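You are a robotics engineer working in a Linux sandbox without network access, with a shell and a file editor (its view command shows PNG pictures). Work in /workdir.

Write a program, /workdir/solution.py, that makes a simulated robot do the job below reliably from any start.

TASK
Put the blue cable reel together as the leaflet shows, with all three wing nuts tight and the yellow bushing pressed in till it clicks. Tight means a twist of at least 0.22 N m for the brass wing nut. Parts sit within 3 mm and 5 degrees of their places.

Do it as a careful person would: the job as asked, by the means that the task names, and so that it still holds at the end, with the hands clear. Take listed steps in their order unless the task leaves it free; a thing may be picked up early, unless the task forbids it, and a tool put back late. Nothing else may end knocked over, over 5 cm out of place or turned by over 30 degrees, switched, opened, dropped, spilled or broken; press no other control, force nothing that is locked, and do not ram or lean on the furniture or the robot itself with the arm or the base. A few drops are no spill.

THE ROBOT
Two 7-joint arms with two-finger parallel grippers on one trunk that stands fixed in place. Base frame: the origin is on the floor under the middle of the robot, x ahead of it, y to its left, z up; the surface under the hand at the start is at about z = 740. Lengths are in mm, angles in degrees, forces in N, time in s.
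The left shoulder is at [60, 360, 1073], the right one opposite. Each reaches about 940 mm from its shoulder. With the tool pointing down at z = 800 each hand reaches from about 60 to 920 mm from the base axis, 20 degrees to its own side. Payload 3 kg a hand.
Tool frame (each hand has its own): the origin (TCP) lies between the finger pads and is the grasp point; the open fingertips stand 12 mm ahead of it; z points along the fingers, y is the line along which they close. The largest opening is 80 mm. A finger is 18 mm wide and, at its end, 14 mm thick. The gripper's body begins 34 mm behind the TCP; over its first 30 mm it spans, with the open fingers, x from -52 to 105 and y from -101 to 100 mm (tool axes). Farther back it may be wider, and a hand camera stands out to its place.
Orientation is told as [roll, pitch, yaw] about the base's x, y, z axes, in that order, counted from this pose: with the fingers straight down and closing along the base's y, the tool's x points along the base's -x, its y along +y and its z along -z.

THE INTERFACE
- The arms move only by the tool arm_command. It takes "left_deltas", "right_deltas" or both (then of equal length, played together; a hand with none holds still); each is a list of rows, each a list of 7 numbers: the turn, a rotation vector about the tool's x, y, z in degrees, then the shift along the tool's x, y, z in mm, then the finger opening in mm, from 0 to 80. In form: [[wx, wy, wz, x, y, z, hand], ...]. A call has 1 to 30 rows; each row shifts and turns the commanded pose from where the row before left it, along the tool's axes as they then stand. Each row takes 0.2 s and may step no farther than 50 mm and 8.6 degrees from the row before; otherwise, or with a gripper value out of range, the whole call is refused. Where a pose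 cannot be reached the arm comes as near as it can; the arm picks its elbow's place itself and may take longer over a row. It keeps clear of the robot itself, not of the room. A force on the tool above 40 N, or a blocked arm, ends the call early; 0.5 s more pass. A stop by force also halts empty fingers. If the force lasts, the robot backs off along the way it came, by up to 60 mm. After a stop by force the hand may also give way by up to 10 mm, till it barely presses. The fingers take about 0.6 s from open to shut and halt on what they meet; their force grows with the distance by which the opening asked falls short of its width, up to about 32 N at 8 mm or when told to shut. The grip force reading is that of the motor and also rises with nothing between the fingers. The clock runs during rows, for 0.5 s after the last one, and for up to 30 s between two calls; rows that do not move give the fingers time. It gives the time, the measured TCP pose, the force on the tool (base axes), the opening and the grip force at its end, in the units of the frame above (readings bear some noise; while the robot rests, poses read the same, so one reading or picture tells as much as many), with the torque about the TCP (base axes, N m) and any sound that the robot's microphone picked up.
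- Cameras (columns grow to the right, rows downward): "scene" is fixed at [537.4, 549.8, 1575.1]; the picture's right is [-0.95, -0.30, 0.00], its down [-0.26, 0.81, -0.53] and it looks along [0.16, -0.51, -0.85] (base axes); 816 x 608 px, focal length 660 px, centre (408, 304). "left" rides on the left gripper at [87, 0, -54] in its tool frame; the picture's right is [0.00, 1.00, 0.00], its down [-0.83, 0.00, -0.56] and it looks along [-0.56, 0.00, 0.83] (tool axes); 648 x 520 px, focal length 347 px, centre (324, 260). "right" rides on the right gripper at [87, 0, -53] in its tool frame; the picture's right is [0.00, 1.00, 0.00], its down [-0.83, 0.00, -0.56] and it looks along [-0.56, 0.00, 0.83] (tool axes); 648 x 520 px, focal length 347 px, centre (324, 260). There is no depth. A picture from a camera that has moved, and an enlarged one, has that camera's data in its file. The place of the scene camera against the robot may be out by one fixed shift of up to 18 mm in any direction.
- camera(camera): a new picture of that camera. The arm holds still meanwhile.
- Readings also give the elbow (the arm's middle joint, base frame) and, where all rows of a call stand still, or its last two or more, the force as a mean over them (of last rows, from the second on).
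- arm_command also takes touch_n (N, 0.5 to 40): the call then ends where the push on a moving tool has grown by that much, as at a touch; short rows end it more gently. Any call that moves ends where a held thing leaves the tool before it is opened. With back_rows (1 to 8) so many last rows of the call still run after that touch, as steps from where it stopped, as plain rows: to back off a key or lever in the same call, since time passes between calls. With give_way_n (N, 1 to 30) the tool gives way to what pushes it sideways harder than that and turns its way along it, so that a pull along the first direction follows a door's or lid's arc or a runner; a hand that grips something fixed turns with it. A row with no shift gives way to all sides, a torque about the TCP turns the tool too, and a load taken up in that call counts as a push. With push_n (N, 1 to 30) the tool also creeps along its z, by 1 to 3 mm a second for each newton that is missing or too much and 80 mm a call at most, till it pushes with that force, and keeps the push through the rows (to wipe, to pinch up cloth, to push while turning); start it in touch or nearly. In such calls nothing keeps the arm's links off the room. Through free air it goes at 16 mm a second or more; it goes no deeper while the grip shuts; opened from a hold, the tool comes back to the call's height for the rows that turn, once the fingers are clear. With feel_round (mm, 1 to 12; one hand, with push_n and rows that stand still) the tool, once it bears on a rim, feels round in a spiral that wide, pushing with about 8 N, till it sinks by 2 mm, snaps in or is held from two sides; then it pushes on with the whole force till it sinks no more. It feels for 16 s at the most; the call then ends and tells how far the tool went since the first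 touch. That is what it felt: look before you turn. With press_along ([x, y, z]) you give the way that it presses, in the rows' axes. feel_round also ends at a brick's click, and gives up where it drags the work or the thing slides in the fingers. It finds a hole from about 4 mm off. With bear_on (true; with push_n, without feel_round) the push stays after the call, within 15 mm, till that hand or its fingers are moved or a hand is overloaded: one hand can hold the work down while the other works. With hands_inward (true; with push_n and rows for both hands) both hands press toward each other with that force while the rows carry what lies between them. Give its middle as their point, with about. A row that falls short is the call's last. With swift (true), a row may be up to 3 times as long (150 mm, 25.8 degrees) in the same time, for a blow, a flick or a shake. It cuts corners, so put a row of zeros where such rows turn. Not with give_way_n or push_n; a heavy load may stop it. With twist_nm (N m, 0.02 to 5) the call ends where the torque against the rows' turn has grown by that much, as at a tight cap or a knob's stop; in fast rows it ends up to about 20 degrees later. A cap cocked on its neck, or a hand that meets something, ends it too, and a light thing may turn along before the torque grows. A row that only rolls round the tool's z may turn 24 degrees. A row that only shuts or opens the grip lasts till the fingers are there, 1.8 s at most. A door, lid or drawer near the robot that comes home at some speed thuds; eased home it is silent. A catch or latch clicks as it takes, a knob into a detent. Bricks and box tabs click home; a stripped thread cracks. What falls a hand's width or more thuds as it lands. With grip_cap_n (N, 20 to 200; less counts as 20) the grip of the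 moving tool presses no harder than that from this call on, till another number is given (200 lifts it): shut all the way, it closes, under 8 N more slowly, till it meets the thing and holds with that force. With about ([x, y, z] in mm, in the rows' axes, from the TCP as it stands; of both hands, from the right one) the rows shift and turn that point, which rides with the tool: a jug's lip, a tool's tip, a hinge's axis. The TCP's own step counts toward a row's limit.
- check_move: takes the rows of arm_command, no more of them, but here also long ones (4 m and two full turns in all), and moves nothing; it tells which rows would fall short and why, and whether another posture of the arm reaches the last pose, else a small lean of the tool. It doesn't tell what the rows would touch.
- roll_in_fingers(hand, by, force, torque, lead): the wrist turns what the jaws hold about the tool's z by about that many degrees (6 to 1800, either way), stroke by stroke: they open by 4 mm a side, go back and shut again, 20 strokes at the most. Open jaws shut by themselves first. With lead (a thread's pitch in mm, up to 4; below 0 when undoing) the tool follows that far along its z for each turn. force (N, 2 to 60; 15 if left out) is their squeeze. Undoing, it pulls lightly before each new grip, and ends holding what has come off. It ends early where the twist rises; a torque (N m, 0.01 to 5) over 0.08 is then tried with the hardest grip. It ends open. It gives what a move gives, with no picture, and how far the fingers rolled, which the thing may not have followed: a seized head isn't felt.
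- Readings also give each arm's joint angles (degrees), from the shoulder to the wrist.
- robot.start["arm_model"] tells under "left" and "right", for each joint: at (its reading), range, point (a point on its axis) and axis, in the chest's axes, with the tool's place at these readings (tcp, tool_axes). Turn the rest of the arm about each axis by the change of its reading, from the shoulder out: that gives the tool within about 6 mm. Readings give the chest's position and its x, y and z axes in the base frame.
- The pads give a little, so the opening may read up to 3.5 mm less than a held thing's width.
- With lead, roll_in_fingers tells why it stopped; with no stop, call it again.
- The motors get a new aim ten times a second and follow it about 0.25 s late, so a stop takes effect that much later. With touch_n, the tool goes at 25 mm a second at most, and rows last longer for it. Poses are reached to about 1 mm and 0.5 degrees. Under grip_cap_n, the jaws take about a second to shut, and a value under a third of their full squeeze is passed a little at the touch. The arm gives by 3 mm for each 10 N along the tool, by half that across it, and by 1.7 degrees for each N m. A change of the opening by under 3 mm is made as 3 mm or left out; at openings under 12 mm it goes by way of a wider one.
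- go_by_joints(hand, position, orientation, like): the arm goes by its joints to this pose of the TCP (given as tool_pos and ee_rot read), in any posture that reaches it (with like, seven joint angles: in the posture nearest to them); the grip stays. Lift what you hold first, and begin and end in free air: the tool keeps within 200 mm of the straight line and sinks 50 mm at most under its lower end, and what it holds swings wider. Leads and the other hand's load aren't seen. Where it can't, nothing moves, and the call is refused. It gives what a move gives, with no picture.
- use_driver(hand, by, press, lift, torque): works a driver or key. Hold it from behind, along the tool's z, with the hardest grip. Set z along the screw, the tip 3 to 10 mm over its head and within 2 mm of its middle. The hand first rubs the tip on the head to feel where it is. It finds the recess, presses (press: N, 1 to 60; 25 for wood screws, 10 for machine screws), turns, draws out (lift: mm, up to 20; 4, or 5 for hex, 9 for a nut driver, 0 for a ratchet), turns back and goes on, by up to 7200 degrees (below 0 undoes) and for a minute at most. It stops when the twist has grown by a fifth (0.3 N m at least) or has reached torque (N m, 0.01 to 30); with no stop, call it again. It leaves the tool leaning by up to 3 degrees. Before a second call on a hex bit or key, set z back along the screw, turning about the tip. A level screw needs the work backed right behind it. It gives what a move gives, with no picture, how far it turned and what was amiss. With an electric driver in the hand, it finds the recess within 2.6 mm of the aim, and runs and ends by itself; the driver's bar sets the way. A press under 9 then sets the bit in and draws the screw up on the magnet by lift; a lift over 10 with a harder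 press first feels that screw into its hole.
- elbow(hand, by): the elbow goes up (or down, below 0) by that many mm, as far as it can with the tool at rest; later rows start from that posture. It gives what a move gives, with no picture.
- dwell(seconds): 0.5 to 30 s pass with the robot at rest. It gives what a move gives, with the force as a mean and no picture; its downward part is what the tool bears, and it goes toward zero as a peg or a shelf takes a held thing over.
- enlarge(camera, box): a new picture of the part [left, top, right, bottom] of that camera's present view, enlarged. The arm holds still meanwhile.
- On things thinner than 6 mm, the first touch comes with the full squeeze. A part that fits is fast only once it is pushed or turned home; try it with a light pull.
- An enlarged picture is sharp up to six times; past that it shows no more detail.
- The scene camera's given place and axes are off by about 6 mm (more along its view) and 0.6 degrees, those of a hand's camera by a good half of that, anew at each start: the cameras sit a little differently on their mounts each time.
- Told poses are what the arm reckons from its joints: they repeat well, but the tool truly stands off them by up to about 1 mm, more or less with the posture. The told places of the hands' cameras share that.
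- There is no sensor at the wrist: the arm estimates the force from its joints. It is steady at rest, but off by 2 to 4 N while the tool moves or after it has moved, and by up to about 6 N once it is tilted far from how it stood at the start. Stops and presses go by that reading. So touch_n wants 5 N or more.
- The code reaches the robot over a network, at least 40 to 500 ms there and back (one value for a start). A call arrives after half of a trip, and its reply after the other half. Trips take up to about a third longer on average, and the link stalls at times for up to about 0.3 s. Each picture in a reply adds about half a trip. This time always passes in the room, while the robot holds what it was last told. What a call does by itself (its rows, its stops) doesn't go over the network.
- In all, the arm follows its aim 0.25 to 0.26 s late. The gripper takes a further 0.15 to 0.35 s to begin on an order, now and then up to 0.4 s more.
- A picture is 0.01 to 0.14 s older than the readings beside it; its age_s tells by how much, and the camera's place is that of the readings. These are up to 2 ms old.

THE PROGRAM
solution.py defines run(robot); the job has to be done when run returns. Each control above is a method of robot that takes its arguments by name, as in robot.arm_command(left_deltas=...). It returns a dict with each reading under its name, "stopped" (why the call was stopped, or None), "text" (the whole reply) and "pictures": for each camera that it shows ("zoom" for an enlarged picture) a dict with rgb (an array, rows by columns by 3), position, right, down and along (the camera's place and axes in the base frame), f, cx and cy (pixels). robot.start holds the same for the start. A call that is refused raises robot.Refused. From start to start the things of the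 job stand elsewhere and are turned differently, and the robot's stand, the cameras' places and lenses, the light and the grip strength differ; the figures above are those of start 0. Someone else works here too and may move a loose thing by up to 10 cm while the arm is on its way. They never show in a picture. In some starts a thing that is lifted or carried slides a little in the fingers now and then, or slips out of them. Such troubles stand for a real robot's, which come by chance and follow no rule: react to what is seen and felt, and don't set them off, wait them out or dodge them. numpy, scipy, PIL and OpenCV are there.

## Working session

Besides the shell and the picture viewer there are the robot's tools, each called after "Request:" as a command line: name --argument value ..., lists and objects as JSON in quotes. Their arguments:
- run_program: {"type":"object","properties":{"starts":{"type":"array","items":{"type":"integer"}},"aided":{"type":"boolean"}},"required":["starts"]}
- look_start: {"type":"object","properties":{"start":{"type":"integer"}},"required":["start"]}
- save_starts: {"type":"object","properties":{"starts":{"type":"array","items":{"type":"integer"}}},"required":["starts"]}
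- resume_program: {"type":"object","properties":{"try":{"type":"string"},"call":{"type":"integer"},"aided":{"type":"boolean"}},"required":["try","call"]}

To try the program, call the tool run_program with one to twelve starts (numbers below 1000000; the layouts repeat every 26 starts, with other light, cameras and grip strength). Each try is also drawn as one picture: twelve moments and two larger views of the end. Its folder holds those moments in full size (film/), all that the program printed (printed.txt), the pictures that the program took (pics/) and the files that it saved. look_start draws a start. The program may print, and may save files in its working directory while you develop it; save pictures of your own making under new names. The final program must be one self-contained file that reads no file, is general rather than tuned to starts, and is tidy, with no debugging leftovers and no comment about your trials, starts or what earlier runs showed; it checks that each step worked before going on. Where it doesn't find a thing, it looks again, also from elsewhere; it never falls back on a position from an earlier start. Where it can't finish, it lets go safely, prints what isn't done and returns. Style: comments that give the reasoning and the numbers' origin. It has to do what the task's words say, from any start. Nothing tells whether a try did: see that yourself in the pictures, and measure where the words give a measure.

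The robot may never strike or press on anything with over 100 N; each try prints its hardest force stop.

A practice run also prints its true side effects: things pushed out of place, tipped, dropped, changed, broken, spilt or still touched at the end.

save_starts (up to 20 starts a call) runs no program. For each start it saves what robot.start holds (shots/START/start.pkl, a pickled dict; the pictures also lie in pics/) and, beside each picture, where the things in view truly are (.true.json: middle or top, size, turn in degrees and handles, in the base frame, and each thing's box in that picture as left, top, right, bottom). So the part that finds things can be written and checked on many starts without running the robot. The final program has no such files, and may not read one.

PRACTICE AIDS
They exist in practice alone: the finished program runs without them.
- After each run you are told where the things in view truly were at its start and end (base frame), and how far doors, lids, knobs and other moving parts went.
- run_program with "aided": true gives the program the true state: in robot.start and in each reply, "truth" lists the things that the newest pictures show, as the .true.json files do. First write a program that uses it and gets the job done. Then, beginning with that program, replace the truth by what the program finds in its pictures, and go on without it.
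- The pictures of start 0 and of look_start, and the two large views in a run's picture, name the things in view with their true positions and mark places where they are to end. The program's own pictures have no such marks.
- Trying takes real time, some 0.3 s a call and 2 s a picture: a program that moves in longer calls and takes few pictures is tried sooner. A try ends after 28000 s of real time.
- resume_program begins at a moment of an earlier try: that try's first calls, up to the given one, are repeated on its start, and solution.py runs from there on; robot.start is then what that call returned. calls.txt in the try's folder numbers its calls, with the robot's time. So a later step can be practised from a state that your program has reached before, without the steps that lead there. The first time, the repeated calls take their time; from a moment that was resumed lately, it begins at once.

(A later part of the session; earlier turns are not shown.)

```bash
cd /workdir; cat src/b_parts.py; cat dev/wrap.py; cat dev/x6.py; cat dev/sum.sh
```

```text
# ---------------------------------------------------------------- the parts' shapes
# Sizes were measured in close pictures of the parts. Each part's frame has its origin in the
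# middle of its foot and z up. An edge is an array with one row for each sample: point, tangent,
# outward direction, and the mix of red, green, blue and warmth that is higher inside than outside.

BLUE = np.array([-1.0, 0.0, 1.0, 0.0])
YELLOW = np.array([0.0, 0.0, 0.0, 1.0])     # brass and the bushing are warmer than wood, also in shade
PALE = np.array([0.0, 0.0, 1.0, 0.0])       # bare steel has more blue than wood or the flanges
LIGHT = np.array([0.5, 0.5, 0.5, 0.0])
ANY = np.zeros(4)                           # for edges whose contrast depends on the background
UP = np.array([0.0, 0.0, 1.0])


def edge(points, tangents, outward, tint):
    columns = np.broadcast_arrays(np.reshape(points, (-1, 3)), tangents, outward)
    return np.hstack([*columns, np.tile(tint, (len(columns[0]), 1))])


def arc(radius, z, angles, tint, centre=0.0):
    return edge(centre + radius * unit(angles) + z * UP, unit(angles + 90), unit(angles), tint)


def line(start, end, count, outward, tint):
    start, end = np.asarray(start, float), np.asarray(end, float)
    points = start + np.outer((np.arange(count) + 0.5) / count, end - start)
    return edge(points, (end - start) / norm(end - start), outward, tint)


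def around(count):
    return np.arange(count) * 360.0 / count


def facing(eye, radius, count, centre=0.0):
    """Headings round an upright cylinder: those that face the eye, and the others."""
    angles = around(count)
    near = unit(angles) @ (eye - centre) > radius
    return angles[near], angles[~near]


def flanks(eye, radius, low, high, count, tint, centre=0.0):
    """The two outlines of an upright cylinder as the eye sees it."""
    offset = (eye - centre)[:2]
    spread = np.degrees(np.arccos(radius / max(norm(offset), radius)))
    sides = unit(heading(offset) + np.array([-spread, spread]))
    return np.vstack([line(centre + radius * side + low * UP, centre + radius * side + high * UP,
                           count, side, tint) for side in sides])


def in_ring(points, inner, outer, low, high, centre=(0.0, 0.0)):
    radius = np.hypot(points[..., 0] - centre[0], points[..., 1] - centre[1])
    return (radius >= inner) & (radius < outer) & (points[..., 2] > low) & (points[..., 2] < high)


class Rod:
    """A tie rod of the lower flange. Its last 15 mm are bright thread with a tapered tip."""
    name, radius, height, symmetry = "tie rod", 3.0, 122.0, 0

    @staticmethod
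    def edges(eye, centre=np.zeros(3)):
        towards = heading(eye - centre)
        return np.vstack([flanks(eye, 3, 112, 119, 6, PALE, centre),
                          arc(2, 122, towards + np.linspace(130, 230, 6), PALE, centre)])

    @staticmethod
    def solid(points):
        return in_ring(points, 0, 3, 0, 120)


class LowerFlange:
    """Its x points at one of the three rods; the six staves' slots lie 30 degrees off the rods."""
    name, radius, height, symmetry = "lower flange", 120.0, 122.0, 120
    crown = np.vstack([arc(120, 10, around(180), BLUE), arc(75.7, 10, around(60), -PALE)])
    rods = 54 * unit(around(3))

    @classmethod
    def edges(cls, eye):
        # The groove is dark. Its outer wall's chamfer is lit only where it faces the eye.
        angles = around(60) + 3
        steepness = (unit(angles) @ eye - 76) / eye[2]
        return np.vstack([
            arc(120, 8.2, facing(eye, 120, 72)[1], BLUE),
            arc(75.7, 14, angles[steepness < -0.25], -PALE),
            arc(77.3, 16.7, angles[steepness > 0], -PALE),
            arc(65.7, 16.7, heading(eye) + np.linspace(75, 285, 30), PALE),
            arc(7.6, 30, around(12), -BLUE),                                # the spigot's dark end
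            *[Rod.edges(eye, rod) for rod in cls.rods],
            *[arc(3, 107.3, heading(eye - rod) + np.linspace(-30, 30, 3), PALE, rod) for rod in cls.rods]])

    @classmethod
    def solid(cls, points):
        rods = np.any([Rod.solid(points - rod) for rod in cls.rods], 0)
        walls = in_ring(points, 61, 65, 0, 16) | in_ring(points, 78, 82, 0, 16)
        return rods | walls | in_ring(points, 0, 120, 0, 8) | in_ring(points, 0, 12, 0, 28)


class UpperFlange:
    """Its x points at one of the three holes."""
    name, radius, height, symmetry = "upper flange", 120.0, 31.0, 120
    crown = arc(120, 15, around(180), BLUE)

    @classmethod
    def edges(cls, eye):
        return np.vstack([
            arc(119.4, 16.5, facing(eye, 120, 90)[1], BLUE),
            arc(17, 31, around(30), -PALE),                                 # the collar's bore
            arc(22.6, 31, heading(eye) + np.linspace(-55, 55, 12), PALE),
            *[cls.hole(eye, rod) for rod in LowerFlange.rods]])

    @staticmethod
    def hole(eye, centre):
        return arc(4, 15, around(12), -PALE, centre)

    @staticmethod
    def solid(points):
        return in_ring(points, 17, 120, 8, 15) | in_ring(points, 17, 22.6, 0, 31) | in_ring(points, 64, 80, 0, 9)


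class ClosedReel(UpperFlange):
    """The upper flange in its place, where the rods' bright tips fill its holes."""

    @staticmethod
    def hole(eye, centre):
        return Rod.edges(eye, centre - 96 * UP)


class Tube:
    name, radius, height, symmetry = "axle tube", 16.0, 91.0, 0
    crown = np.vstack([arc(16, 91, around(30), PALE), arc(13, 91, around(30), -PALE)])

    @classmethod
    def edges(cls, eye):
        return np.vstack([cls.crown, flanks(eye, 16, 10, 85, 12, ANY),
                          arc(16, 0, heading(eye) + np.linspace(-60, 60, 12), ANY)])

    @staticmethod
    def solid(points):
        return in_ring(points, 13, 16, 0, 91)


class Stave:
    """A sector of the barrel. Its origin is in the middle of the wall and its x points outward."""
    name, radius, height, symmetry = "stave", 36.0, 95.0, 360
    axis = np.array([-71.5, 0.0, 0.0])
    inner, outer, half = 68.0, 75.0, 28.25
    crown = np.vstack([arc(outer, 95, np.linspace(-27, 27, 20), LIGHT, axis),
                       arc(inner, 95, np.linspace(-27, 27, 20), -LIGHT, axis)])

    @classmethod
    def edges(cls, eye):
        angles = np.linspace(-26, 26, 18)
        found = [arc(radius, z, angles[::step], ANY, cls.axis)
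                 for radius in (cls.inner, cls.outer) for z, step in ((95, 1), (0, 2))]
        for sign in (-1, 1):
            along = unit(sign * (cls.half + 90))
            a, b = (cls.axis + radius * unit(sign * cls.half) for radius in (cls.inner, cls.outer))
            found += [line(a + z * UP, b + z * UP, count, along, ANY) for z, count in ((0, 5), (95, 9))]
            found += [line(corner + 5 * UP, corner + 95 * UP, 12, along, ANY) for corner in (a, b)]
        back = flanks(eye, cls.outer, 5, 95, 12, ANY, cls.axis)
        return np.vstack([*found, back[back[:, 6] > np.cos(np.radians(cls.half))]])

    @classmethod
    def solid(cls, points):
        points = points - cls.axis
        return (in_ring(points, cls.inner, cls.outer, 0, 95)
                & (abs(points[..., 1]) < points[..., 0] * np.tan(np.radians(cls.half))))


class Nut:
    """Its x runs along the wings."""
    name, radius, height, symmetry = "wing nut", 17.0, 19.0, 180
    on_side = 119.0     # its tilt when it rests on the hub's rim and the wings' tips
    crown = np.vstack([arc(7.5, 8, around(20), YELLOW), arc(3.35, 8, around(12), -LIGHT)])
    wing = np.array([(7.5, 2.0), (11.8, 2.5), (16.9, 10.7), (17.1, 15.5), (16.1, 18.6), (10.0, 18.4),
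                     (5.7, 8.0)])           # outline of a wing: distance from the axis, height

    @classmethod
    def edges(cls, eye):
        near, far = facing(eye, 7.5, 24)
        found = [arc(3.35, 8.1, around(14), -LIGHT), arc(7.5, 0, near, YELLOW), arc(7.5, 8.1, far, YELLOW),
                 flanks(eye, 7.5, 1, 7, 3, YELLOW)]
        for end, side in itertools.product((-1, 1), repeat=2):
            corners = np.array([(end * x, side * 1.7, z) for x, z in cls.wing[1:]])
            for a, b in zip(corners, corners[1:]):
                outward = end * np.cross([0, 1, 0], b - a) / norm(b - a)
                # An edge is part of the outline where just one of its two faces is seen.
                rim_seen, face_seen = outward @ (eye - a) > 0, side * (eye - a)[1] > 0
                if rim_seen != face_seen:
                    found.append(line(a, b, int(norm(b - a) / 2) + 1,
                                      [0, side, 0] if rim_seen else outward, YELLOW))
        return np.vstack(found)

    @staticmethod
    def solid(points):
        x, y, z = np.moveaxis(abs(points), -1, 0)
        wings = (y < 1.7) & (x < 17) & (x > 2.5 + 0.41 * z) & (z > 1.6 * x - 16.4) & (z < 18.5)
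        return wings & (points[..., 2] > 2) | in_ring(points, 3.35, 7.5, 0, 8.1)


class Bushing:
    name, radius, height, symmetry = "bushing", 21.0, 22.0, 0
    crown = np.vstack([arc(20.5, 21, around(40), YELLOW), arc(9, 21, around(20), -LIGHT)])

    @staticmethod
    def edges(eye):
        return np.vstack([arc(9, 22, around(24), -LIGHT), arc(20, 22, facing(eye, 20, 40)[1], YELLOW),
                          arc(15.6, 0, heading(eye) + np.linspace(-45, 45, 10), YELLOW),
                          flanks(eye, 21, 13, 20, 4, YELLOW)])

    @staticmethod
    def solid(points):
        return in_ring(points, 9, 15.6, 0, 22) | in_ring(points, 9, 21, 11.7, 21)


class Comb:
    """The stand that the staves come in; only ever an obstacle. Its x is the staves' x."""
    name, radius, height = "comb", 138.0, 24.0
    steps = (63, 0), (-63, 0), (0, 104), (0, -104)      # from a stave to its neighbours

    @staticmethod
    def solid(points):
        x, y, z = points[..., 0], abs(points[..., 1]), points[..., 2]
        # Each stave stands between a short post and a long bar.
        posts = (abs(wrap(x + 8.5, 63)) < 4) & (abs(y - 52) < 8) | (abs(wrap(x - 10.5, 63)) < 4) & (abs(y - 52) < 25)
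        return (abs(x) < 96) & (y < 101) & (z > 0) & (z < np.where(posts, 24, 8))


def end_for_end(part):
    """The turn after which a stave or the tube is the same as before."""
    return nudge(z=part.height, rx=180)


@functools.lru_cache(None)
def cloud(part):
    """Points that fill a part, close enough together to catch a rod; shuffled, so that any slice is a fair sample."""
    across, up = np.arange(-part.radius, part.radius + 1, 3.0), np.arange(part.height - 0.3, 0, -2.0)
    points = np.stack(np.meshgrid(across, across, up), -1).reshape(-1, 3)
    return np.random.default_rng(0).permutation(points[part.solid(points)])


@functools.lru_cache(None)
def skin(part):
    """Points just under a part's surface, and their spacing."""
    step = max(part.radius, part.height) / 90
    across, up = np.arange(-part.radius - step, part.radius + 2 * step, step), np.arange(-step / 2, part.height + step, step)
    points = np.stack(np.meshgrid(across, across, up), -1)
    inside = part.solid(points)
    return points[inside & ~binary_erosion(inside)], step


def outline(part, eye, count=60):
    """The edge round a part as the eye sees it, from whichever side."""
    points, step = skin(part)
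    towards = eye - UP * part.height / 2
    axes = Rotation.align_vectors(towards, UP)[0].as_matrix()
    seen = (points - eye) @ axes
    cells = np.round(seen[:, :2] / seen[:, 2:] * -norm(towards) / (1.5 * step)).astype(int)
    cells -= cells.min(0) - 2
    owner = np.full(cells.max(0)[::-1] + 3, -1)
    owner[cells[:, 1], cells[:, 0]] = np.arange(len(points))
    border = max(cv2.findContours(np.uint8(owner >= 0), cv2.RETR_EXTERNAL, cv2.CHAIN_APPROX_NONE)[0], key=len)[:, 0]
    picks = np.arange(count) * len(border) // count
    tangents = (np.roll(border, 4, 0) - np.roll(border, -4, 0))[picks] @ axes[:, :2].T
    tangents /= norm(tangents, axis=1, keepdims=True) + 1e-9
    outward = np.cross(tangents, axes[:, 2])
    return edge(points[owner[border[picks, 1], border[picks, 0]]] + step * outward, tangents, outward,
                YELLOW if part in (Nut, Bushing) else ANY)


def under_hand(opening, depth=35):
    """Points of the tool's frame on the fingers and in the body, up to that far behind the TCP."""
    layers = -np.arange(34, depth, 22)
    body = [*itertools.product(np.linspace(-32, 32, 7), np.linspace(-101, 101, 18), layers),
            *itertools.product(np.linspace(-52, 105, 14), np.linspace(-30, 30, 6), layers)]
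    finger = (0, FINGERTIP), (7, FINGERTIP), (14, FINGERTIP), (22, -10), (30, -18), (38, -26)
    return np.array([*body, *[(x, side * (opening / 2 + y), z) for x in (-9, 0, 9) for side in (-1, 1) for y, z in finger]])


def in_hand(points, opening, margin=0.0):
    """Which points of the tool's frame lie in the fingers, their slanting links or the body.

    Within the bounds that the task gives, the body is seen to be a cross: a slab along y and the
    camera's bracket along x. The wrist behind it is taken to fill the bounds.
    """
    x, z = points[..., 0], points[..., 2]
    y = abs(points[..., 1]) - opening / 2
    fingers = ((abs(x) < 9 + margin) & (z < FINGERTIP + min(margin, 1)) & (y > -margin)
               & (y < 14 + margin + np.maximum(-z - 2, 0)) & (y > -z - 18 - margin))
    body = ((x > -52 - margin) & (x < 105 + margin) & (abs(points[..., 1]) < 101 + margin)
            & ((abs(x) < 32 + margin) | (abs(points[..., 1]) < 30 + margin) | (z < -100)))
    return np.where(z < -34 + margin, body, fingers)




# ================= DEV WRAPPER =================
import pickle as _pk, sys as _sys, traceback as _tb, time as _time
np.set_printoptions(precision=1,suppress=True,linewidth=220)
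_LOG=open('log.txt','w'); _print=print
def _log(*a): _print(*a,file=_LOG,flush=True)
def print(*a): _print(*a); _log(*a)
_T0=_time.time()
_S=dict(n=0,truth={},views=[],fits=[])
_NAMES={'lower flange':'lower reel flange','upper flange':'upper reel flange','axle tube':'axle tube','stave':'barrel stave','wing nut':'brass wing nut','bushing':'axle bushing'}
def _d(T): return '%s y%.1f t%.1f'%(T[:3,3],heading(T[:3,0]),tilt(T))
def _who(k=2):
    f=_sys._getframe(k); out=[]
    while f and len(out)<2:
        n=f.f_code.co_name
        if n not in('move','go','command','set_grip','rise','travel','<listcomp>','<lambda>','w','look','<genexpr>') and not n.startswith('_'): out.append(n)
        f=f.f_back
    return '<'.join(out)
class _Robot:
    def __init__(s,r): s.r=r; s.start=r.start; s.Refused=r.Refused
    def __getattr__(s,name):
        def w(**kw):
            r=getattr(s.r,name)(**kw); _S['n']+=1; _S['last']=r
            if name=='camera':
                _S['truth']=r.get('truth',[])
                if not _S['views']: _log('camera keys',list(r))
            if name=='arm_command' and 'crack' in r['text']: _print('CRACK',_S['n'])
            if name=='check_move' and 'fall short' in r['text']: _log(_S['n'],'check',_who(),r['text'][:130].replace('\n',' '))
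            return r
        return w
_cmd=Arm.command
def _command(s,rows,**kw):
    r=_cmd(s,rows,**kw)
    extra=[l for l in r['text'].split('\n') if not l.startswith(('t:','left_','right_','chest','left joints','right joints'))]
    y,l=yaw_and_lean(s.pose)
    if 'thud' in r['text'] or 'left the tool' in r['text']: _print('DROP',_S['n'],_who(),s.pose[:3,3])
    extra=[e.replace('the force on the tool changed by as much as was asked','touch').replace('; the commanded pose is now the measured one','') for e in extra]
    _log(_S['n'],s.side[0],_who(),s.pose[:3,3],'y%.1f l%.1f'%(y,norm(l)),'f',np.array(r[s.side+'_force']),'m%.2f'%r[s.side+'_ft_torque'][2],'w',s.width,'g',s.squeeze,'q7 %d'%r[s.side+'_joint angles'][6],'t%d r%d'%(r['t'],_time.time()-_T0),' '.join(extra)[:260])
    return r
Arm.command=_command
_look=Arm.look
def _lk(s):
    v=_look(s); v.n=_S['n']; v.truth=_S['truth']
    _S['views'].append(dict(n=v.n,side=s.side,tool=v.tool,opening=v.opening,truth=v.truth,who=_who(),mount=s.mount,lens=s.lens)); return v
Arm.look=_lk
def _err(part,T,v):
    ts=[t for t in getattr(v,'truth',[]) if t['name']==_NAMES.get(part.name)]
    if not ts: return ''
    c=apply(T,np.array([-3.9 if part is Stave else 0,0,part.height/2])); t=min(ts,key=lambda t:norm(c-t['centre']))
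    ye=wrap(heading(T[:3,0])-t['yaw']-(90 if part is Stave else 0),part.symmetry) if part.symmetry else 0
    return 'ERR %s y%.1f truetilt %s'%(c-t['centre'],ye,t.get('tilt'))
_fit=fit
def fit(part,view,pose,sigma,others=(),frame=None):
    T,sh=_fit(part,view,pose,sigma,others,frame); who=_who(); views=[view]
    if _S['fits'] and _S['fits'][-1]['views']==[view.n] and abs(_S['fits'][-1]['T']-T).max()<.3: return T,sh
    _S['fits'].append(dict(part=part.name,views=[v.n for v in views],T=T,T0=pose,share=sh,who=who,others=[(p.name,q) for p,q in others]))
    if 'detect' not in who and 'guesses' not in who: _log('    fit',who,part.name,[v.n for v in views],'%.2f'%sh,_d(T),_err(part,T,views[-1]),('inhand %s %s'%((inv(frame)@T)[:3,3],turn_of(inv(frame)@T@inv(pose)@frame)) if frame is not None else ''))
    return T,sh
_fa=Assembly.find_again
def _find_again(s,t):
    _fa(s,t); _log('    FOUND',t.part.name,_d(t.pose),'z2 %.2f xup %.2f'%(t.pose[2,2],t.pose[2,0]),_err(t.part,t.pose,type('v',(),dict(truth=_S['truth']))))
Assembly.find_again=_find_again
_fall=fit_all
def fit_all(part,views,pose,others):
    T,sh=_fall(part,views,pose,others); _S['fits'].append(dict(part=part.name,views=[v.n for v in views],T=T,T0=pose,share=sh,who='all',others=[(p.name,q) for p,q in others]))
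    if sh>.45: _log('      all',part.name,'%.2f'%sh,_d(T),_err(part,T,views[-1]))
    return T,sh
_ch=Assembly.choose_hold
def _choose_hold(s,arm,t,holds,targets):
    h,T=_ch(s,arm,t,holds,targets)
    if h: _log('    HOLD',arm.side,t.part.name,'cost %.0f w%.0f lean %.0f -> %.0f'%(h.cost,h.width,tilt(t.pose@h.pose),tilt(T@h.pose)),_d(T))
    return h,T
Assembly.choose_hold=_choose_hold
_cal=calibrate
def calibrate(views,pose):
    T,sh=_cal(views,pose); m=views[0].arm.mount
    _log('    CAL',views[0].arm.side,'%.2f'%sh,m[:3,3],np.round(turn_of(m),2).tolist(),_d(T),_err(LowerFlange,T,views[-1])); _S['mount_'+views[0].arm.side]=m
    return T,sh
_run=run
def _save(job,name):
    _S.setdefault('states',{})[_S['n']]=dict(name=name,reel=job.reel,fitted=[(p.name,q) for p,q in job.fitted],loose=[(t.part.name,t.pose) for t in job.loose],mounts=[a.mount for a in job.arms],grips=[a.grip for a in job.arms],extra={k:v for k,v in vars(job).items() if k=='stave_side'})
    _log('== STATE',_S['n'],name)
def _load(job,st):
    P={p.name:p for p in(LowerFlange,UpperFlange,Tube,Stave,Nut,Bushing,Comb)}
    job.reel=np.array(st['reel']); job.fitted=[(P[p],np.array(q)) for p,q in st['fitted']]; job.loose=[Thing(P[p],np.array(q)) for p,q in st['loose']]
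    for a,m,g in zip(job.arms,st['mounts'],st['grips']): a.mount=np.array(m); a.doubt=.3; a.grip=g; _S['mount_'+a.side]=a.mount
    for k,v in st['extra'].items(): setattr(job,k,v)
for _n in('calibrate_cameras','fit_tube','fit_stave','fit_upper_flange','fit_nut','fit_bushing','recover'):
    def _mk(f,n=_n):
        def g(s,*a):
            try: r=f(s,*a)
            except Astray as e:
                _log('!! ASTRAY',n,e,_d(e.thing.pose),'line',[x.name for x in _tb.extract_tb(e.__traceback__)][1:]); _print('astray',_S['n'],n,e); _save(s,'astray %d'%s.loose.index(e.thing)); raise
            except Stuck as e:
                _log('!! STUCK',n,e,'line',[x.name for x in _tb.extract_tb(e.__traceback__)][1:]); _print('stuck',_S['n'],n,e); _save(s,'stuck'); raise
            _save(s,n); return r
        g.__name__='_g'; return g
    setattr(Assembly,_n,_mk(getattr(Assembly,_n)))
def _resume(robot,st):
    job=Assembly(robot); _load(job,st)
    job.survey=job.draw_reel_near=job.calibrate_cameras=lambda: None
    return job
def _truth(arm,*names):
    v=arm.look(); _log('   TRUE',[(t['name'][-5:],t['centre'],t['yaw'],t.get('tilt')) for t in v.truth if any(n in t['name'] for n in names)]); return v
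_sg=Arm.set_grip
def _set_grip(s,o):
    _sg(s,o)
    if o==24 and globals().get('TRUTH',1) and s.robot.start.get('truth'): _truth(s,'wing nut','upper')
Arm.set_grip=_set_grip
def run(robot):
    for side in('left','right'):
        if side not in robot.start['pictures']: robot.start['pictures'][side]=robot.camera(camera=side)['pictures'][side]
    try: globals().get('experiment',_run)(_Robot(robot))
    except Exception: print(_tb.format_exc()[-700:])
    _S.pop('last',None); _pk.dump(_S,open('log.pkl','wb'))
TRUTH=0
def _wings(a):
    v=a.look(); t=min((t for t in v.truth if 'wing nut' in t['name']),key=lambda t:norm(np.array(t['centre'][:2])-a.pose[:2,3]))
    u=[x for x in v.truth if 'upper' in x['name']][0]; _S['u']=u
    _log('  WINGS',t['yaw'],t['centre'],'flange',u['yaw'],u['centre']); _S['t']=t; return t['yaw'],np.array(t['centre'][:2])
def experiment(robot):
    job=Assembly(robot); a=job.right; a.grip=24; h=job.left; h.grip=0
    h.move(rest=4,push_n=15,bear_on=True,press_along=(-h.pose[2,:3]).tolist())
    xy=np.array([673.7,-1]); z=869; P=lambda y,dz=0,o=(0,0,0): hand_pose(np.array((*xy,z+dz))+o,y)
    a.move(P(-25,19),P(180,19),P(180,8),P(180),turn=22); a.set_grip(0)
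    for off in ((0,0,0),(-3,0,0),(0,0,0),(0,-3,0),(0,0,0),(0,3,0),(3,0,0),(0,0,4),(0,0,0),(-3,0,0),(0,0,4),(0,0,0)):
        r=a.move(P(120),P(205),turn=10,twist_nm=1.2); back=a.twist,a.width,bool(r['stopped'])
        a.set_grip(24); w0=_wings(a)[0]; y=w0+180-25 if w0<90 else w0-25
        a.go(P(y)); a.set_grip(0); a.move(P(y,0,off))
        r=a.move(P(100,0,off),P(25,0,off),turn=4,twist_nm=0.9); m,w=a.twist,a.width; y=yaw_and_lean(a.pose)[0]; f=r['right_force']
        a.set_grip(24); m-=a.twist; w1,p=_wings(a); xy=xy*.5+.5*(p+(.7,0))
        _print(off,'from',w0,'to',w1,'STOP' if r['stopped'] else '','hand %d m%.2f w%.1f'%(y-180,m,w),np.round(f).tolist(),p,_S['u']['yaw'],'back',back[2])
        a.go(P(y+25)); a.set_grip(0)
#!/bin/bash
# sum.sh RUN: the short story of a run
for f in $(ls /workdir/runs/$1*/log.txt); do echo "#### $f"
grep -hE "FOUND|STUCK|ASTRAY|Stopped|DROP|thud|crack|drag_free<|check |snap|out of reach|force on the tool|Error" $f | sed 's/; the commanded.*//; s/ f \[[^]]*\]//; s/stops so far.* N//' | cut -c1-${W:-170} | head -${N:-24}
grep -hE "HOLD" $f | sed -E 's/ *HOLD (.)[a-z]* .*(...) cost ([0-9]+) w[0-9]+ lean ([0-9]+) -> ([0-9]+).*/\1:\2:\3:\4/' | tr '\n' ' '; echo
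grep -hE "^== STATE" $f | awk '{printf "%s:%s ",$3,$4}' | sed 's/fit_//g'; echo
python3 - $f <<'P'
import re,sys
L=open(sys.argv[1]).read().split('\n'); out=[]; prev=None
for l in L:
    m=re.match(r'(\d+) (.) screw_down\S* \[(.*?)\] y(\S+) .* m(\S+) w (\S+)',l)
    if m:
        c=(m[1],float(m[4]),float(m[5]),float(m[6]))
        if prev and prev[3]<7 and c[3]>20 and int(c[0])==int(prev[0])+1: out.append('%s:%.2f/w%.1f'%(c[0],prev[2]-c[2],prev[3]))
        prev=c
print('twists',*out)
print('min shares',{k:min([float(m[1]) for l in L if (m:=re.search(k+r' \[\d+\] (\S+)',l))] or [9]) for k in('is_seated<check_reel stave','see_reel<bring lower flange','see_reel<bring upper flange')},'lowers',sum('lower<' in l and 'touch' in l for l in L))
P
done
```

```bash
cd /workdir; ls runs | tail -30; for r in 048 049 050 051; do for d in runs/${r}*; do echo "== $d"; cat $d/printed.txt | cut -c1-200 | head -30; done; done
```

```text
039_start3
039_start30
039_start6
039_start7
039_start8
039_start9
040_start5
040_start7
041_start0
041_start3
042_start4
042_start5
043_start10
043_start6
044_start11
044_start12
044_start8
044_start9
045_start29
045_start31
045_start32
045_start34
045_start36
045_start38
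046_start32
047_start32
048_start32
049_start32
050_start32
051_start32
== runs/048_start32
fast [3.0, 0.0, -1.0] m1.08 w11.1 wings -6.0 [672.0, 0.0] -96.0 [677.0, 53.0]
up [2.0, -0.0, -5.0] m0.03 w2.6 wings -34.0 [672.0, -1.0] -96.0 [677.0, 53.0]
down [-1.0, -3.0, 13.0] m0.33 w2.3 wings -26.0 [672.0, 0.0] -96.0 [677.0, 53.0]
+x [-3.0, -0.0, -0.0] m0.23 w5.1 wings -29.0 [674.0, 0.0] -95.0 [679.0, 53.0]
-x [5.0, -1.0, -1.0] m0.36 w2.3 wings -34.0 [671.0, 0.0] -96.0 [677.0, 53.0]
+y [2.0, -7.0, 0.0] m0.20 w2.5 wings -34.0 [672.0, 2.0] -96.0 [678.0, 55.0]
-y [3.0, 1.0, 1.0] m0.05 w2.3 wings -34.0 [673.0, 1.0] -96.0 [678.0, 55.0]
== runs/049_start32
15:-0.02/2.5/-7 -5:0.39/2.5/-8 -25:0.03/2.5/-4 -45:0.08/2.3/-9 wings -34.0 -96.0
DROP 38 step<experiment [673.5   1.7 881.2]
-65:0.26/3.2/-8 -85:0.30/4.4/-6 -105:0.56/6.8/-4 -125:-0.04/0.0/0 wings -62.0 -98.0
-145:0.12/0.0/6 -165:0.14/0.0/11 -185:-0.11/0.0/-1 -205:0.00/0.0/1 wings -65.0 -104.0
-185:-0.01/0.0/-0 -165:-0.04/0.0/-1 -145:0.00/0.0/1 -125:-0.21/0.0/-1 wings -65.0 -105.0
-105:0.20/0.0/1 -85:-0.09/0.0/0 -65:-0.04/0.0/-0 -45:-0.01/0.0/-0 wings -69.0 -109.0
-25:0.16/0.0/1 -5:-0.04/0.0/-0 15:-0.01/0.0/-0 35:0.05/0.0/-0 wings -69.0 -109.0
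15:0.00/0.0/-0 -5:0.11/0.0/-1 -25:-0.02/0.0/-0 -45:-0.02/0.0/1 wings -69.0 -109.0
-65:-0.05/0.0/2 -85:0.01/0.0/0 -105:-0.03/0.0/-0 -125:0.15/0.0/-0 wings -69.0 -109.0
-145:-0.03/0.0/-0 -165:0.00/0.0/0 -185:-0.07/0.0/-0 -205:0.19/0.0/0 wings -69.0 -109.0
== runs/050_start32
w12.9 m-0.10 0.09/13.3 0.17/13.3 0.31/13.3 0.47/13.4 0.34/13.3 drop 0.33 lag 30 wings -60 -96.0 [673.0, -1.0]
w13.0 m-0.12 0.19/13.3 0.47/13.3 0.89/13.7 0.43/13.5 0.48/13.7 drop 0.38 lag 31 wings -114 -95.0 [673.0, 0.0]
w13.0 m0.07 0.58/13.3 0.63/13.7 0.53/13.8 0.66/13.8 0.69/13.8 drop 0.62 lag 32 wings -167 -95.0 [674.0, 0.0]
w13.1 m0.17 0.69/14.0 1.18/14.6 1.61/17.6 0.54/20.7 0.43/21.8 drop 0.59 lag 65 wings -187 -98.0 [668.0, 2.0]
w13.3 m0.58 0.87/15.3 0.63/20.0 0.66/21.4 0.62/22.4 0.34/22.5 drop 0.00 lag 84 wings -188 -99.0 [667.0, 6.0]
w0.0 m0.06 -0.16/0.0 -0.02/0.0 0.06/0.0 -0.12/2.3 0.18/0.1 drop 0.11 lag 86 wings -187 -101.0 [662.0, 6.0]
w13.3 m0.09 0.20/13.5 0.26/13.5 0.72/13.7 0.45/13.7 0.13/13.0 drop 0.16 lag 23 wings -249 -160.0 [666.0, 7.0]
w4.9 m0.09 0.03/4.9 0.20/4.9 0.32/5.2 0.46/5.2 0.32/5.2 drop 0.42 lag 9 wings -325 125.0 [668.0, 7.0]
w13.0 m0.13 0.16/13.1 0.25/13.0 0.12/13.0 -0.08/13.1 0.22/13.0 drop 0.33 lag 27 wings -383 67.0 [669.0, 7.0]
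== runs/051_start32
(0, 0, 0) from -5.0 to -123.0  hand -153 m0.30 w13.5 [-2.0, 1.0, -0.0] [673.  -1.] -96.0 back False
(-3, 0, 0) from -5.0 to -44.0 STOP hand -74 m0.38 w13.4 [2.0, 0.0, 0.0] [670.  -1.] -96.0 back False
(0, 0, 0) from -1.0 to -6.0 STOP hand -37 m0.74 w13.7 [1.0, -1.0, -1.0] [671.  -1.] -96.0 back False
(0, -3, 0) from -6.0 to -54.0 STOP hand -81 m-0.02 w13.0 [3.0, 2.0, 1.0] [670.  -1.] -96.0 back False
(0, 0, 0) from -4.0 to -123.0  hand -154 m0.68 w13.5 [-2.0, 0.0, -0.0] [671.  -1.] -96.0 back False
(0, 3, 0) from -6.0 to -91.0 STOP hand -120 m0.24 w13.3 [1.0, -0.0, 1.0] [671.   0.] -96.0 back False
(3, 0, 0) from -6.0 to -88.0 STOP hand -119 m0.43 w13.4 [2.0, 0.0, 0.0] [674.   0.] -95.0 back False
(0, 0, 4) from -5.0 to -47.0 STOP hand -66 m0.77 w8.7 [1.0, -1.0, -2.0] [671.   0.] -97.0 back False
(0, 0, 0) from -6.0 to -45.0 STOP hand -75 m0.70 w13.5 [1.0, 0.0, 0.0] [672.   0.] -96.0 back False
(-3, 0, 0) from -3.0 to -90.0 STOP hand -120 m0.41 w13.3 [2.0, 1.0, -0.0] [669.   0.] -97.0 back False
(0, 0, 4) from -6.0 to -90.0 STOP hand -121 m0.54 w13.7 [-2.0, -2.0, -6.0] [669.  -1.] -97.0 back False
(0, 0, 0) from 19.0 to -57.0 STOP hand -82 m0.13 w13.0 [-1.0, -1.0, -0.0] [670.   0.] -97.0 back False
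```

```bash
cd /workdir; cat src/c_vision.py
```

```text
# ---------------------------------------------------------------- seeing

class View:
    """One picture of a hand camera, with the hand's state when it was taken."""

    def __init__(self, picture, arm):
        self.arm, self.tool, self.opening = arm, arm.pose, arm.width
        # The camera's told place strays from the tool's by up to 1.5 mm, so it is reckoned from the tool's.
        self.told = nudge(*apply(arm.pose, arm.lens))
        axes = np.transpose([picture["right"], picture["down"], picture["along"]])
        self.told[:3, :3] = Rotation.from_matrix(axes).as_matrix()
        self.focal = picture["f"]
        self.centre = np.array([picture["cx"], picture["cy"]]) - 0.5
        rgb = np.asarray(picture["rgb"], np.float32)
        # Warmth is red against blue whatever the brightness, on about the scale of the other three.
        self.rgb = np.dstack([rgb, 150 * (rgb[..., 0] - rgb[..., 2]) / (rgb[..., 0] + rgb[..., 2] + 16)])
        self.slopes = {}

    @property
    def pose(self):
        return self.told @ self.arm.mount

    def pixels(self, points):
        """Where points of the camera's frame appear."""
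        return points[..., :2] / np.maximum(points[..., 2:], 1.0) * self.focal + self.centre

    def on_plane(self, pixels, z):
        rays = np.append((pixels - self.centre) / self.focal, np.ones((len(pixels), 1)), 1) @ self.pose[:3, :3].T
        return self.pose[:3, 3] + rays * (z - self.pose[2, 3]) / np.minimum(rays[:, 2:], -1e-3)

    def project(self, to_camera, edges):
        """Pixels of edge samples, and the edges' outward normals in the picture."""
        at, ahead, outside = (self.pixels(apply(to_camera, edges[:, :3] + 0.1 * step))
                              for step in (0, edges[:, 3:6], edges[:, 6:9]))
        normals = (ahead - at) @ [[0, 1], [-1, 0]]
        normals *= np.where(np.sum(normals * (outside - at), 1, keepdims=True) < 0, -1, 1)
        return at, normals / (norm(normals, axis=1, keepdims=True) + 1e-9)

    def inside(self, pixels, border):
        return np.all((pixels > border) & (pixels < np.array(self.rgb.shape[1::-1]) - 1 - border), -1)

    def visible_edges(self, part, pose, others=()):
        """The part's edge samples that neither it, the fingers nor the other parts hide."""
        eye = apply(inv(pose), self.pose[:3, 3])
        # Only the stave's own model holds from all sides.
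        edges = part.edges(eye) if pose[2, 2] > 0.9 or part is Stave else outline(part, eye)
        edges = edges[self.inside(self.pixels(apply(inv(self.pose) @ pose, edges[:, :3])), 4)]
        if not len(edges):
            return edges
        sight = eye - edges[:, :3]
        length = norm(sight, axis=1)[:, None]
        # Lines of sight are sampled up to 45 mm short of the lens, where the hand's own body begins.
        steps = np.minimum(np.r_[1.5:12:1.5, 12:length.max():4], length - 45) / length
        rays = edges[:, None, :3] + sight[:, None] * steps[..., None]
        hidden = part.solid(rays)
        in_tool = apply(inv(self.tool) @ pose, rays)
        # The pads end 5 mm behind the TCP and are 10 mm thick; the camera sees through the gap behind them.
        gap = (in_tool[..., 2] < -6) & (abs(in_tool[..., 1]) < self.opening / 2 + 9)
        hidden |= in_hand(in_tool, self.opening, 1.0) & (in_tool[..., 2] > -33) & ~gap
        for other, other_pose in others:
            hidden |= other.solid(apply(inv(other_pose) @ pose, rays))
        return edges[~hidden.any(1)]

    def sample(self, image, pixels):
        pixels = pixels.astype(np.float32)
        return cv2.remap(image, pixels[..., 0], pixels[..., 1], cv2.INTER_LINEAR, borderMode=cv2.BORDER_REPLICATE)

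    def slope(self, blur):
        """Colour gradients along columns and rows, per pixel."""
        if blur not in self.slopes:
            smooth = cv2.GaussianBlur(self.rgb, (0, 0), blur)
            self.slopes[blur] = np.gradient(smooth, axis=(1, 0))
        return self.slopes[blur]

    def match(self, to_camera, edges, reach):
        """For each sample the best edge within reach (pixels): its place, normal and strength."""
        at, normals = self.project(to_camera, edges)
        steps = np.arange(-reach - 2.5, reach + 2.6, 0.5)
        across = at[:, None] + normals[:, None] * steps[:, None]
        along = (normals @ [[0, 1], [-1, 0]])[:, None]
        profile = np.mean([self.sample(self.rgb, across + k * along) for k in (-2, -1, 0, 1, 2)], 0)
        strength = contrast(2 * gaussian_filter1d(profile, 1.6, axis=1, order=1), edges[:, None, 9:])[:, 4:-4]
        before, middle, after = strength[:, :-2], strength[:, 1:-1], strength[:, 2:]
        peaks = np.where((middle >= before) & (middle > after), np.maximum(middle, 0), 0)
        best = np.arange(len(at)), np.argmax(np.sqrt(peaks) / (1 + (steps[5:-5] / reach) ** 2), 1)
        a, b, c = before[best], middle[best], after[best]
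        offset = steps[5:-5][best[1]] + np.clip(0.25 * (a - c) / np.minimum(a - 2 * b + c, -1e-6), -0.5, 0.5)
        return at + normals * offset[:, None], normals, peaks[best]


FAINT = 1.5     # grey levels per pixel: about the steepest slope that grain and wood figure make


def contrast(slopes, tints):
    """How well outward colour slopes suit the edges' tints."""
    return np.where(tints.any(-1), -np.sum(slopes * tints, -1), norm(slopes[..., :3], axis=-1))


def search(part, view, seeds, shifts, others=()):
    """Of all seed poses moved by all shifts, the one whose edges lie best on the picture's."""
    camera = inv(view.pose)
    best, best_score = seeds[0], -np.inf
    # The blur is matched to the grid's pitch, so that no edge falls between two tries.
    pitch = norm(shifts[1] - shifts[0]) * view.focal / norm((camera @ seeds[0])[:3, 3] + camera[:3, :3] @ UP * part.height / 2)
    blur = float(np.clip(round(pitch) / 2, 1, 5))
    by_column, by_row = view.slope(blur)
    for seed in seeds:
        edges = view.visible_edges(part, seed, others)
        if len(edges) < 8:
            continue
        normals = view.project(camera @ seed, edges)[1]
        pixels = view.pixels(apply(camera @ seed, edges[:, :3]) + (shifts @ camera[:3, :3].T)[:, None])
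        slopes = view.sample(by_column, pixels) * normals[:, :1] + view.sample(by_row, pixels) * normals[:, 1:]
        along = (view.sample(by_column, pixels) * normals[:, 1:] - view.sample(by_row, pixels) * normals[:, :1])[..., :3]
        strength = contrast(slopes, edges[:, 9:]) - np.where(edges[:, 9:].any(1), 0, norm(along, axis=-1))
        scores = np.mean(strength / (abs(strength) + norm(along, axis=-1) + 4 * FAINT / blur), 1)
        if scores.max() > best_score:
            best, best_score = nudge(*shifts[scores.argmax()]) @ seed, scores.max()
    return best


def solve(views, edge_sets, to_camera, sigma):
    """Robust least squares: the parameters that lay the edges on the pictures.

    to_camera(parameters, i) is the part's pose in the camera of view i, and sigma tells how far
    each parameter may be from zero. Also returns the share of samples that met an edge.
    """
    sigma = np.maximum(sigma, 1e-3)
    values = np.zeros(len(sigma))
    used = [i for i, edges in enumerate(edge_sets) if len(edges)]
    if sum(map(len, edge_sets)) < 8:
        return values, 0.0
    for reach in (14, 10, 8, 6, 4, 3, 2, 2) if views[0].arm.doubt > 1 else (6, 4, 3, 2, 2):
        matches = {i: views[i].match(to_camera(values, i), edge_sets[i], reach) for i in used}
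        strength = np.concatenate([matches[i][2] for i in used])

        def misses(trial):
            return np.concatenate([np.sum((views[i].pixels(apply(to_camera(trial, i), edge_sets[i][:, :3]))
                                           - matches[i][0]) * matches[i][1], 1) for i in used])

        start = misses(values)
        jacobian = np.transpose([(misses(values + 0.01 * axis) - start) / 0.01 for axis in np.eye(len(sigma))])
        step = np.zeros(len(sigma))
        for _ in range(8):
            weights = strength / (strength + 2 * FAINT) / (1 + ((start + jacobian @ step) * 3 / reach) ** 2) ** 2
            step = -np.linalg.solve(jacobian.T @ (jacobian * weights[:, None]) + np.diag(sigma ** -2.0),
                                    jacobian.T @ (weights * start) + values / sigma ** 2)
        values = values + step
    return values, np.mean((abs(misses(values)) < 1.2) & (strength > 2 * FAINT))


def fit(part, view, pose, sigma, others=(), frame=None):
    """Refines a pose. sigma: its freedom along and about the axes of frame (the part's own if none)."""
    frame = pose if frame is None else frame
    camera, local = inv(view.pose) @ frame, inv(frame) @ pose
    values, share = solve([view], [view.visible_edges(part, pose, others)],
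                          lambda trial, _: camera @ nudge(*trial) @ local, sigma)
    return frame @ nudge(*values) @ local, share


def calibrate(views, pose):
    """Finds the error of the camera's mount from views of the lower flange from several sides.

    The task gives that error as about 3 mm and 0.3 degrees, and the arm's own as up to 1 mm.
    """
    arm = views[0].arm
    sigma = [5, 5, 10] + [4.5, 4.5, 4.5, 0.4, 0.4, 0.4] + [0.2, 0.2, 0.2] * len(views)
    cameras = [inv(view.told) for view in views]

    def to_camera(values, i):
        return (inv(arm.mount @ nudge(*values[3:9])) @ cameras[i] @ nudge(*values[9 + 3 * i:12 + 3 * i])
                @ pose @ nudge(*values[:2], rz=values[2]))

    edge_sets = [view.visible_edges(LowerFlange, pose) for view in views]
    values, share = solve(views, edge_sets, to_camera, sigma)
    arm.mount, arm.doubt = arm.mount @ nudge(*values[3:9]), 0.3
    return pose @ nudge(*values[:2], rz=values[2]), share


REGION = np.array([(450, -560), (980, 560)])    # the part of the table that the hands can reach
SIGHT = 325.0       # level distance beyond which a nut's wings are less than 3 pixels thick


def plan_view(view, z):
    """The picture laid on a level plane, in cells of 1 mm: their places and colours, and which are seen."""
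    xs, ys = np.meshgrid(*(np.arange(*ends, dtype=float) for ends in REGION.T), indexing="ij")
    plane = np.stack([xs, ys, np.full_like(xs, z)], -1)
    pixels = view.pixels(apply(inv(view.pose), plane))
    return plane, view.sample(view.rgb, pixels), view.inside(pixels, 3)


def summits(scores, size, least, count):
    """The cells of the highest peaks that are more than size apart."""
    peaks = np.argwhere((scores == maximum_filter(scores, size)) & (scores > least))
    return sorted(map(tuple, peaks), key=lambda cell: -scores[cell])[:count]


def scan(part, view, floor, count):
    """The likeliest places of an upright part: its crown is slid over a plan view at its height."""
    plane, plan, seen = plan_view(view, floor + part.crown[0, 2])
    plan = cv2.GaussianBlur(plan, (0, 0), 1.2)
    tints = np.unique(part.crown[:, 9:], axis=0)
    fields = [np.array(np.gradient(plan @ tint), np.float32) for tint in tints]
    fields = [-field / (norm(field, axis=0) + 4 * FAINT) * seen for field in fields]
    half = int(part.radius) + 2
    best, best_yaw = np.full(seen.shape, -np.inf), np.zeros(seen.shape)
    for yaw in around(45) if part is Stave else [0]:
        scores = []
        for field, tint in zip(fields, tints):
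            samples = part.crown[(part.crown[:, 9:] == tint).all(1)]
            cells = np.round(apply(nudge(rz=yaw), samples[:, :3])[:, :2]).astype(int) + half
            kernel = np.zeros((2 * half + 1, 2 * half + 1, 3), np.float32)
            np.add.at(kernel, tuple(cells.T), apply(nudge(rz=yaw), samples[:, 6:9]) / len(samples))
            scores.append(sum(cv2.filter2D(field[k], -1, kernel[..., k], borderType=cv2.BORDER_CONSTANT) for k in (0, 1)))
        # Each of the crown's edges has to be there: one strong edge alone is easily found elsewhere.
        score = np.min(scores, 0)
        best_yaw[score > best] = yaw
        best = np.maximum(best, score)
    return [upright(plane[cell], floor, best_yaw[cell]) for cell in summits(best, half, 0.08, count)]


def yellow_spots(part, view, floor, count):
    """The likeliest places of a nut or the bushing, in any attitude: small patches warmer than the table."""
    plane, plan, seen = plan_view(view, floor + 0.7 * part.height)
    warmth = plan[..., 3] * seen * (norm(plane[..., :2] - view.pose[:2, 3], axis=2) < SIGHT)
    # Brass may glare almost white on top, so that only its slopes are warm; the blur joins them up.
    excess = np.clip(warmth - np.median(warmth[warmth > 10]) - 10, 0, 40)
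    near, far = (cv2.GaussianBlur(excess, (0, 0), blur * part.radius) for blur in (0.3, 0.9))
    spots = []
    # On this scale brass measures 5 to 18, and the staves' shade mostly less than 4.
    for cell in summits(near - far, int(2 * part.radius), 4, count):
        weights = excess * (norm(plane - plane[cell], axis=2) < 1.4 * part.radius)
        spots.append(upright(np.average(plane, (0, 1), weights[..., None] * np.ones(3)), floor))
    return spots


def locate(part, view, guess, span, spread=180, others=()):
    """Finds a standing part within span of a guess and spread of its yaw: its pose and fit."""
    spread, step, doubt = min(spread, part.symmetry / 2), 8 if part is Nut else 3, view.arm.doubt
    seeds = [guess @ nudge(rz=yaw) for yaw in np.arange(-(spread // step), spread // step + 1) * step]
    sigma = 5, 5, doubt, doubt / 10, doubt / 10, 10 if part.symmetry else 0
    pose, share = max((fit(part, view, start, sigma, others) for start in
                       (guess, search(part, view, seeds, grid(span, max(span / 12, 0.8)), others))),
                      key=lambda result: result[1])
    return upright(pose[:3, 3], guess[2, 3], heading(pose[:3, 0])), share


def locate_held(part, view, pose):
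    """Finds a part in the fingers, where it may have slid by 10 mm or swung by 16 degrees: its pose and fit."""
    tool, spin = view.tool, 2 if part.symmetry else 0
    kept = fit(part, view, pose, (0.5, 0.3, 0.5, 0.3, 0.7, spin), frame=tool)
    seeds = [tool @ nudge(ry=swing) @ inv(tool) @ pose for swing in range(-16, 17, 2)]
    rough = search(part, view, seeds, grid(10, 1, tool[:3, [0, 2]].T))
    # A shift along the line of sight shows least, so the fit is started at several depths.
    sight = (tool - view.pose)[:3, 3] / norm((tool - view.pose)[:3, 3])
    slid = max((fit(part, view, start, (3, 0.7, 3, 0.7, 3, spin), frame=tool)
                for start in (kept[0], *[nudge(*depth * sight) @ rough for depth in (0, -3, 3, -6, 6)])), key=lambda result: result[1])
    # Of a nut so little shows that only a much better fit counts as a slide.
    return slid if slid[1] > kept[1] + (0.25 if part is Nut else 0.06) else kept


# ---------------------------------------------------------------- finding a part that has fallen

@functools.lru_cache(None)
def outlines(part):
    """The part's outline from all round, for eyes 12 degrees apart in elevation and heading."""
    return np.array([[outline(part, UP * part.height / 2 + 300 * (np.cos(rise) * direction + np.sin(rise) * UP), 36)[:, :6]
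                      for direction in unit(around(30))] for rise in np.radians(np.arange(-84, 85, 12))], np.float32)


def grain(view, part, known, blur):
    """Which way the picture's edges run, as the cosine and sine of twice their normal's angle.

    Unlike gradients, these can be blurred without the two sides of a thin line cancelling. Other
    parts of the same kind are blanked out.
    """
    by_column, by_row = (slope[..., 3:] if part in (Nut, Bushing) else slope[..., :3] for slope in view.slope(1.0))
    field = np.dstack([np.sum(by_column ** 2 - by_row ** 2, -1), np.sum(2 * by_column * by_row, -1)])
    field /= np.sum(by_column ** 2 + by_row ** 2, -1, keepdims=True) + (3 * FAINT) ** 2
    for pose in known:
        pixels = view.pixels(apply(inv(view.pose) @ pose, outline(part, apply(inv(pose), view.pose[:3, 3]))[:, :3]))
        cv2.polylines(field, [np.int32(np.clip(pixels, -1e4, 1e4))], True, (0, 0), 7)
    return cv2.GaussianBlur(field, (0, 0), blur) * np.hypot(1, blur / 1.5)


def rate(part, poses, views, fields):
    """For each of many poses, how well the part's outline lies on the edges of the pictures."""
    total = 0
    for view, field in zip(views, fields):
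        to_camera = np.float32(inv(view.pose) @ poses)
        eye = -np.einsum("nij,ni->nj", to_camera[:, :3, :3], to_camera[:, :3, 3]) - UP * part.height / 2
        rise = np.degrees(np.arcsin(eye[:, 2] / norm(eye, axis=1)))
        edges = outlines(part)[np.clip(rise / 12 + 7.5, 0, 14).astype(int), np.round(heading(eye.T) / 12).astype(int)]
        turned = edges.reshape(len(poses), -1, 3) @ to_camera[:, :3, :3].transpose(0, 2, 1)
        points, tangents = turned[:, ::2] + to_camera[:, None, :3, 3], turned[:, 1::2]
        pixels = view.pixels(points)
        u, v = (tangents[..., k] * points[..., 2] - tangents[..., 2] * points[..., k] for k in (0, 1))
        found = view.sample(field, pixels) * view.inside(pixels, 1)[..., None]
        total += np.minimum((found[..., 0] * (v * v - u * u) - found[..., 1] * 2 * u * v) / (u * u + v * v + 1e-6), 0.8).mean(1)
    return total


def hunt(part, views, places, spread, known):
    """The likeliest poses of a part that rests, in any attitude, within spread of one of the places.

    Many poses are drawn at random; the better ones are shaken and kept where that improves them,
    on ever sharper pictures.
    """
    random, middle, count = np.random.default_rng(len(views)), nudge(z=part.height / 2), 30000
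    hull = cloud(part)[:300] - middle[:3, 3]

    def turns(vectors):
        poses = np.tile(np.eye(4), (len(vectors), 1, 1))
        poses[:, :3, :3] = Rotation.from_rotvec(vectors, degrees=True).as_matrix()
        return poses

    def draw():
        # Most stand or lie nearly flat, on their front or back; the others are turned anyhow.
        poses = turns(random.uniform(0, 360, (count, 1)) * UP) @ turns(
            random.choice([0, 90, 90, -90, -90, 180], (count, 1)) * (0, 1, 0) + random.normal(size=(count, 3)) * random.choice([5, 12, 50], (count, 1)))
        poses[:, :3, 3] = places[random.integers(len(places), size=count)] + random.uniform(-spread, spread, (count, 3)) * (1, 1, 0)
        poses[:, 2, 3] -= (poses[:, 2, :3] @ hull.T).min(1)
        return poses @ inv(middle)

    fields = [grain(view, part, known, 6) for view in views]
    batches = [draw() for _ in range(1 + int(len(places) * spread ** 2 / 2500))]
    poses, scores = np.vstack(batches), np.concatenate([rate(part, batch, views, fields) for batch in batches])
    for blur, keep in ((6, 6000), (5, 2500), (3.5, 1200), (2.5, 500), (1.5, 250)):
        poses = poses[np.argsort(-scores)[:keep]]
        fields = [grain(view, part, known, blur) for view in views]
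        scores = rate(part, poses, views, fields)
        for _ in range(40 - 5 * int(blur)):
            size = blur * random.uniform(0.1, 1, (keep, 1))
            shakes = turns(random.normal(size=(keep, 3)) * size * 110 / (part.radius + part.height))
            shakes[:, :3, 3] = random.normal(size=(keep, 3)) * size * 0.7
            trials = poses @ middle @ shakes @ inv(middle)
            trial_scores = rate(part, trials, views, fields)
            poses[trial_scores > scores] = trials[trial_scores > scores]
            scores = np.maximum(scores, trial_scores)
    best = []
    for pose in poses[np.argsort(-scores)]:
        if len(best) < 5 and not any(alike(part, pose, other) for other in best):
            best.append(pose)
    return best


def alike(part, a, b):
    """Whether two poses of a part fill about the same room."""
    step = nudge(z=-part.height / 2) @ inv(a) @ b @ nudge(z=part.height / 2)
    along = abs(step[2, 2]) if part in (Stave, Tube) else step[2, 2]
    across = {Stave: step[0, 0], Nut: abs(step[0, 0])}.get(part, 1)
    return norm(step[:3, 3]) < 8 and min(along, across) > 0.93


def settled(part, pose):
    """The plainest way to tell a fitted pose: top end up, and quite upright if nearly so."""
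    if part in (Stave, Tube) and pose[2, 2] < 0:
        pose = pose @ end_for_end(part)
    if not part.symmetry:
        pose = pose @ nudge(rz=heading(pose[2, :2]))        # y level
    pose = nudge(z=max(TABLE - apply(pose, skin(part)[0])[:, 2].min(), 0)) @ pose
    floors = TABLE + np.array([0, 8, 111])                  # table; comb or lower flange; closed reel
    floor = floors[np.argmin(abs(floors - pose[2, 3]))]
    # A small part's tilt is seen less well, and it cannot rest a little askew on a plain floor.
    if pose[2, 2] > np.cos(np.radians(12 if part.height < 25 else 1.5)) and abs(floor - pose[2, 3]) < 3:
        return upright(apply(pose, UP * part.height / 2), floor, heading(pose[:3, 0]))
    if part is Nut and pose[2, 2] < -0.2 and abs(pose[2, 0]) < 0.2:
        lying = nudge(rz=heading(pose[:3, 0])) @ nudge(rx=np.copysign(Nut.on_side, pose[2, 1]))
        low = apply(pose, skin(part)[0])[:, 2].min()
        floor = floors[np.argmin(abs(floors - low))]
        if abs(floor - low) < 3 and lying[:3, 2] @ pose[:3, 2] > 0.97:
            middle = apply(pose, UP * part.height / 2) - apply(lying, UP * part.height / 2)
            return nudge(*middle[:2], floor - apply(lying, skin(part)[0])[:, 2].min()) @ lying
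    return pose


def fit_all(part, views, pose, others):
    """Refines a pose in all six ways from several pictures. Returns it and the share of edges met."""
    middle = nudge(z=part.height / 2)
    for _ in range(2):
        cameras = [inv(view.pose) @ pose @ middle for view in views]
        values, share = solve(views, [view.visible_edges(part, pose, others) for view in views],
                              lambda trial, i: cameras[i] @ nudge(*trial) @ inv(middle), [3, 3, 3, 5, 5, 5 if part.symmetry else 0])
        pose = pose @ middle @ nudge(*values) @ inv(middle)
    return pose, share
```

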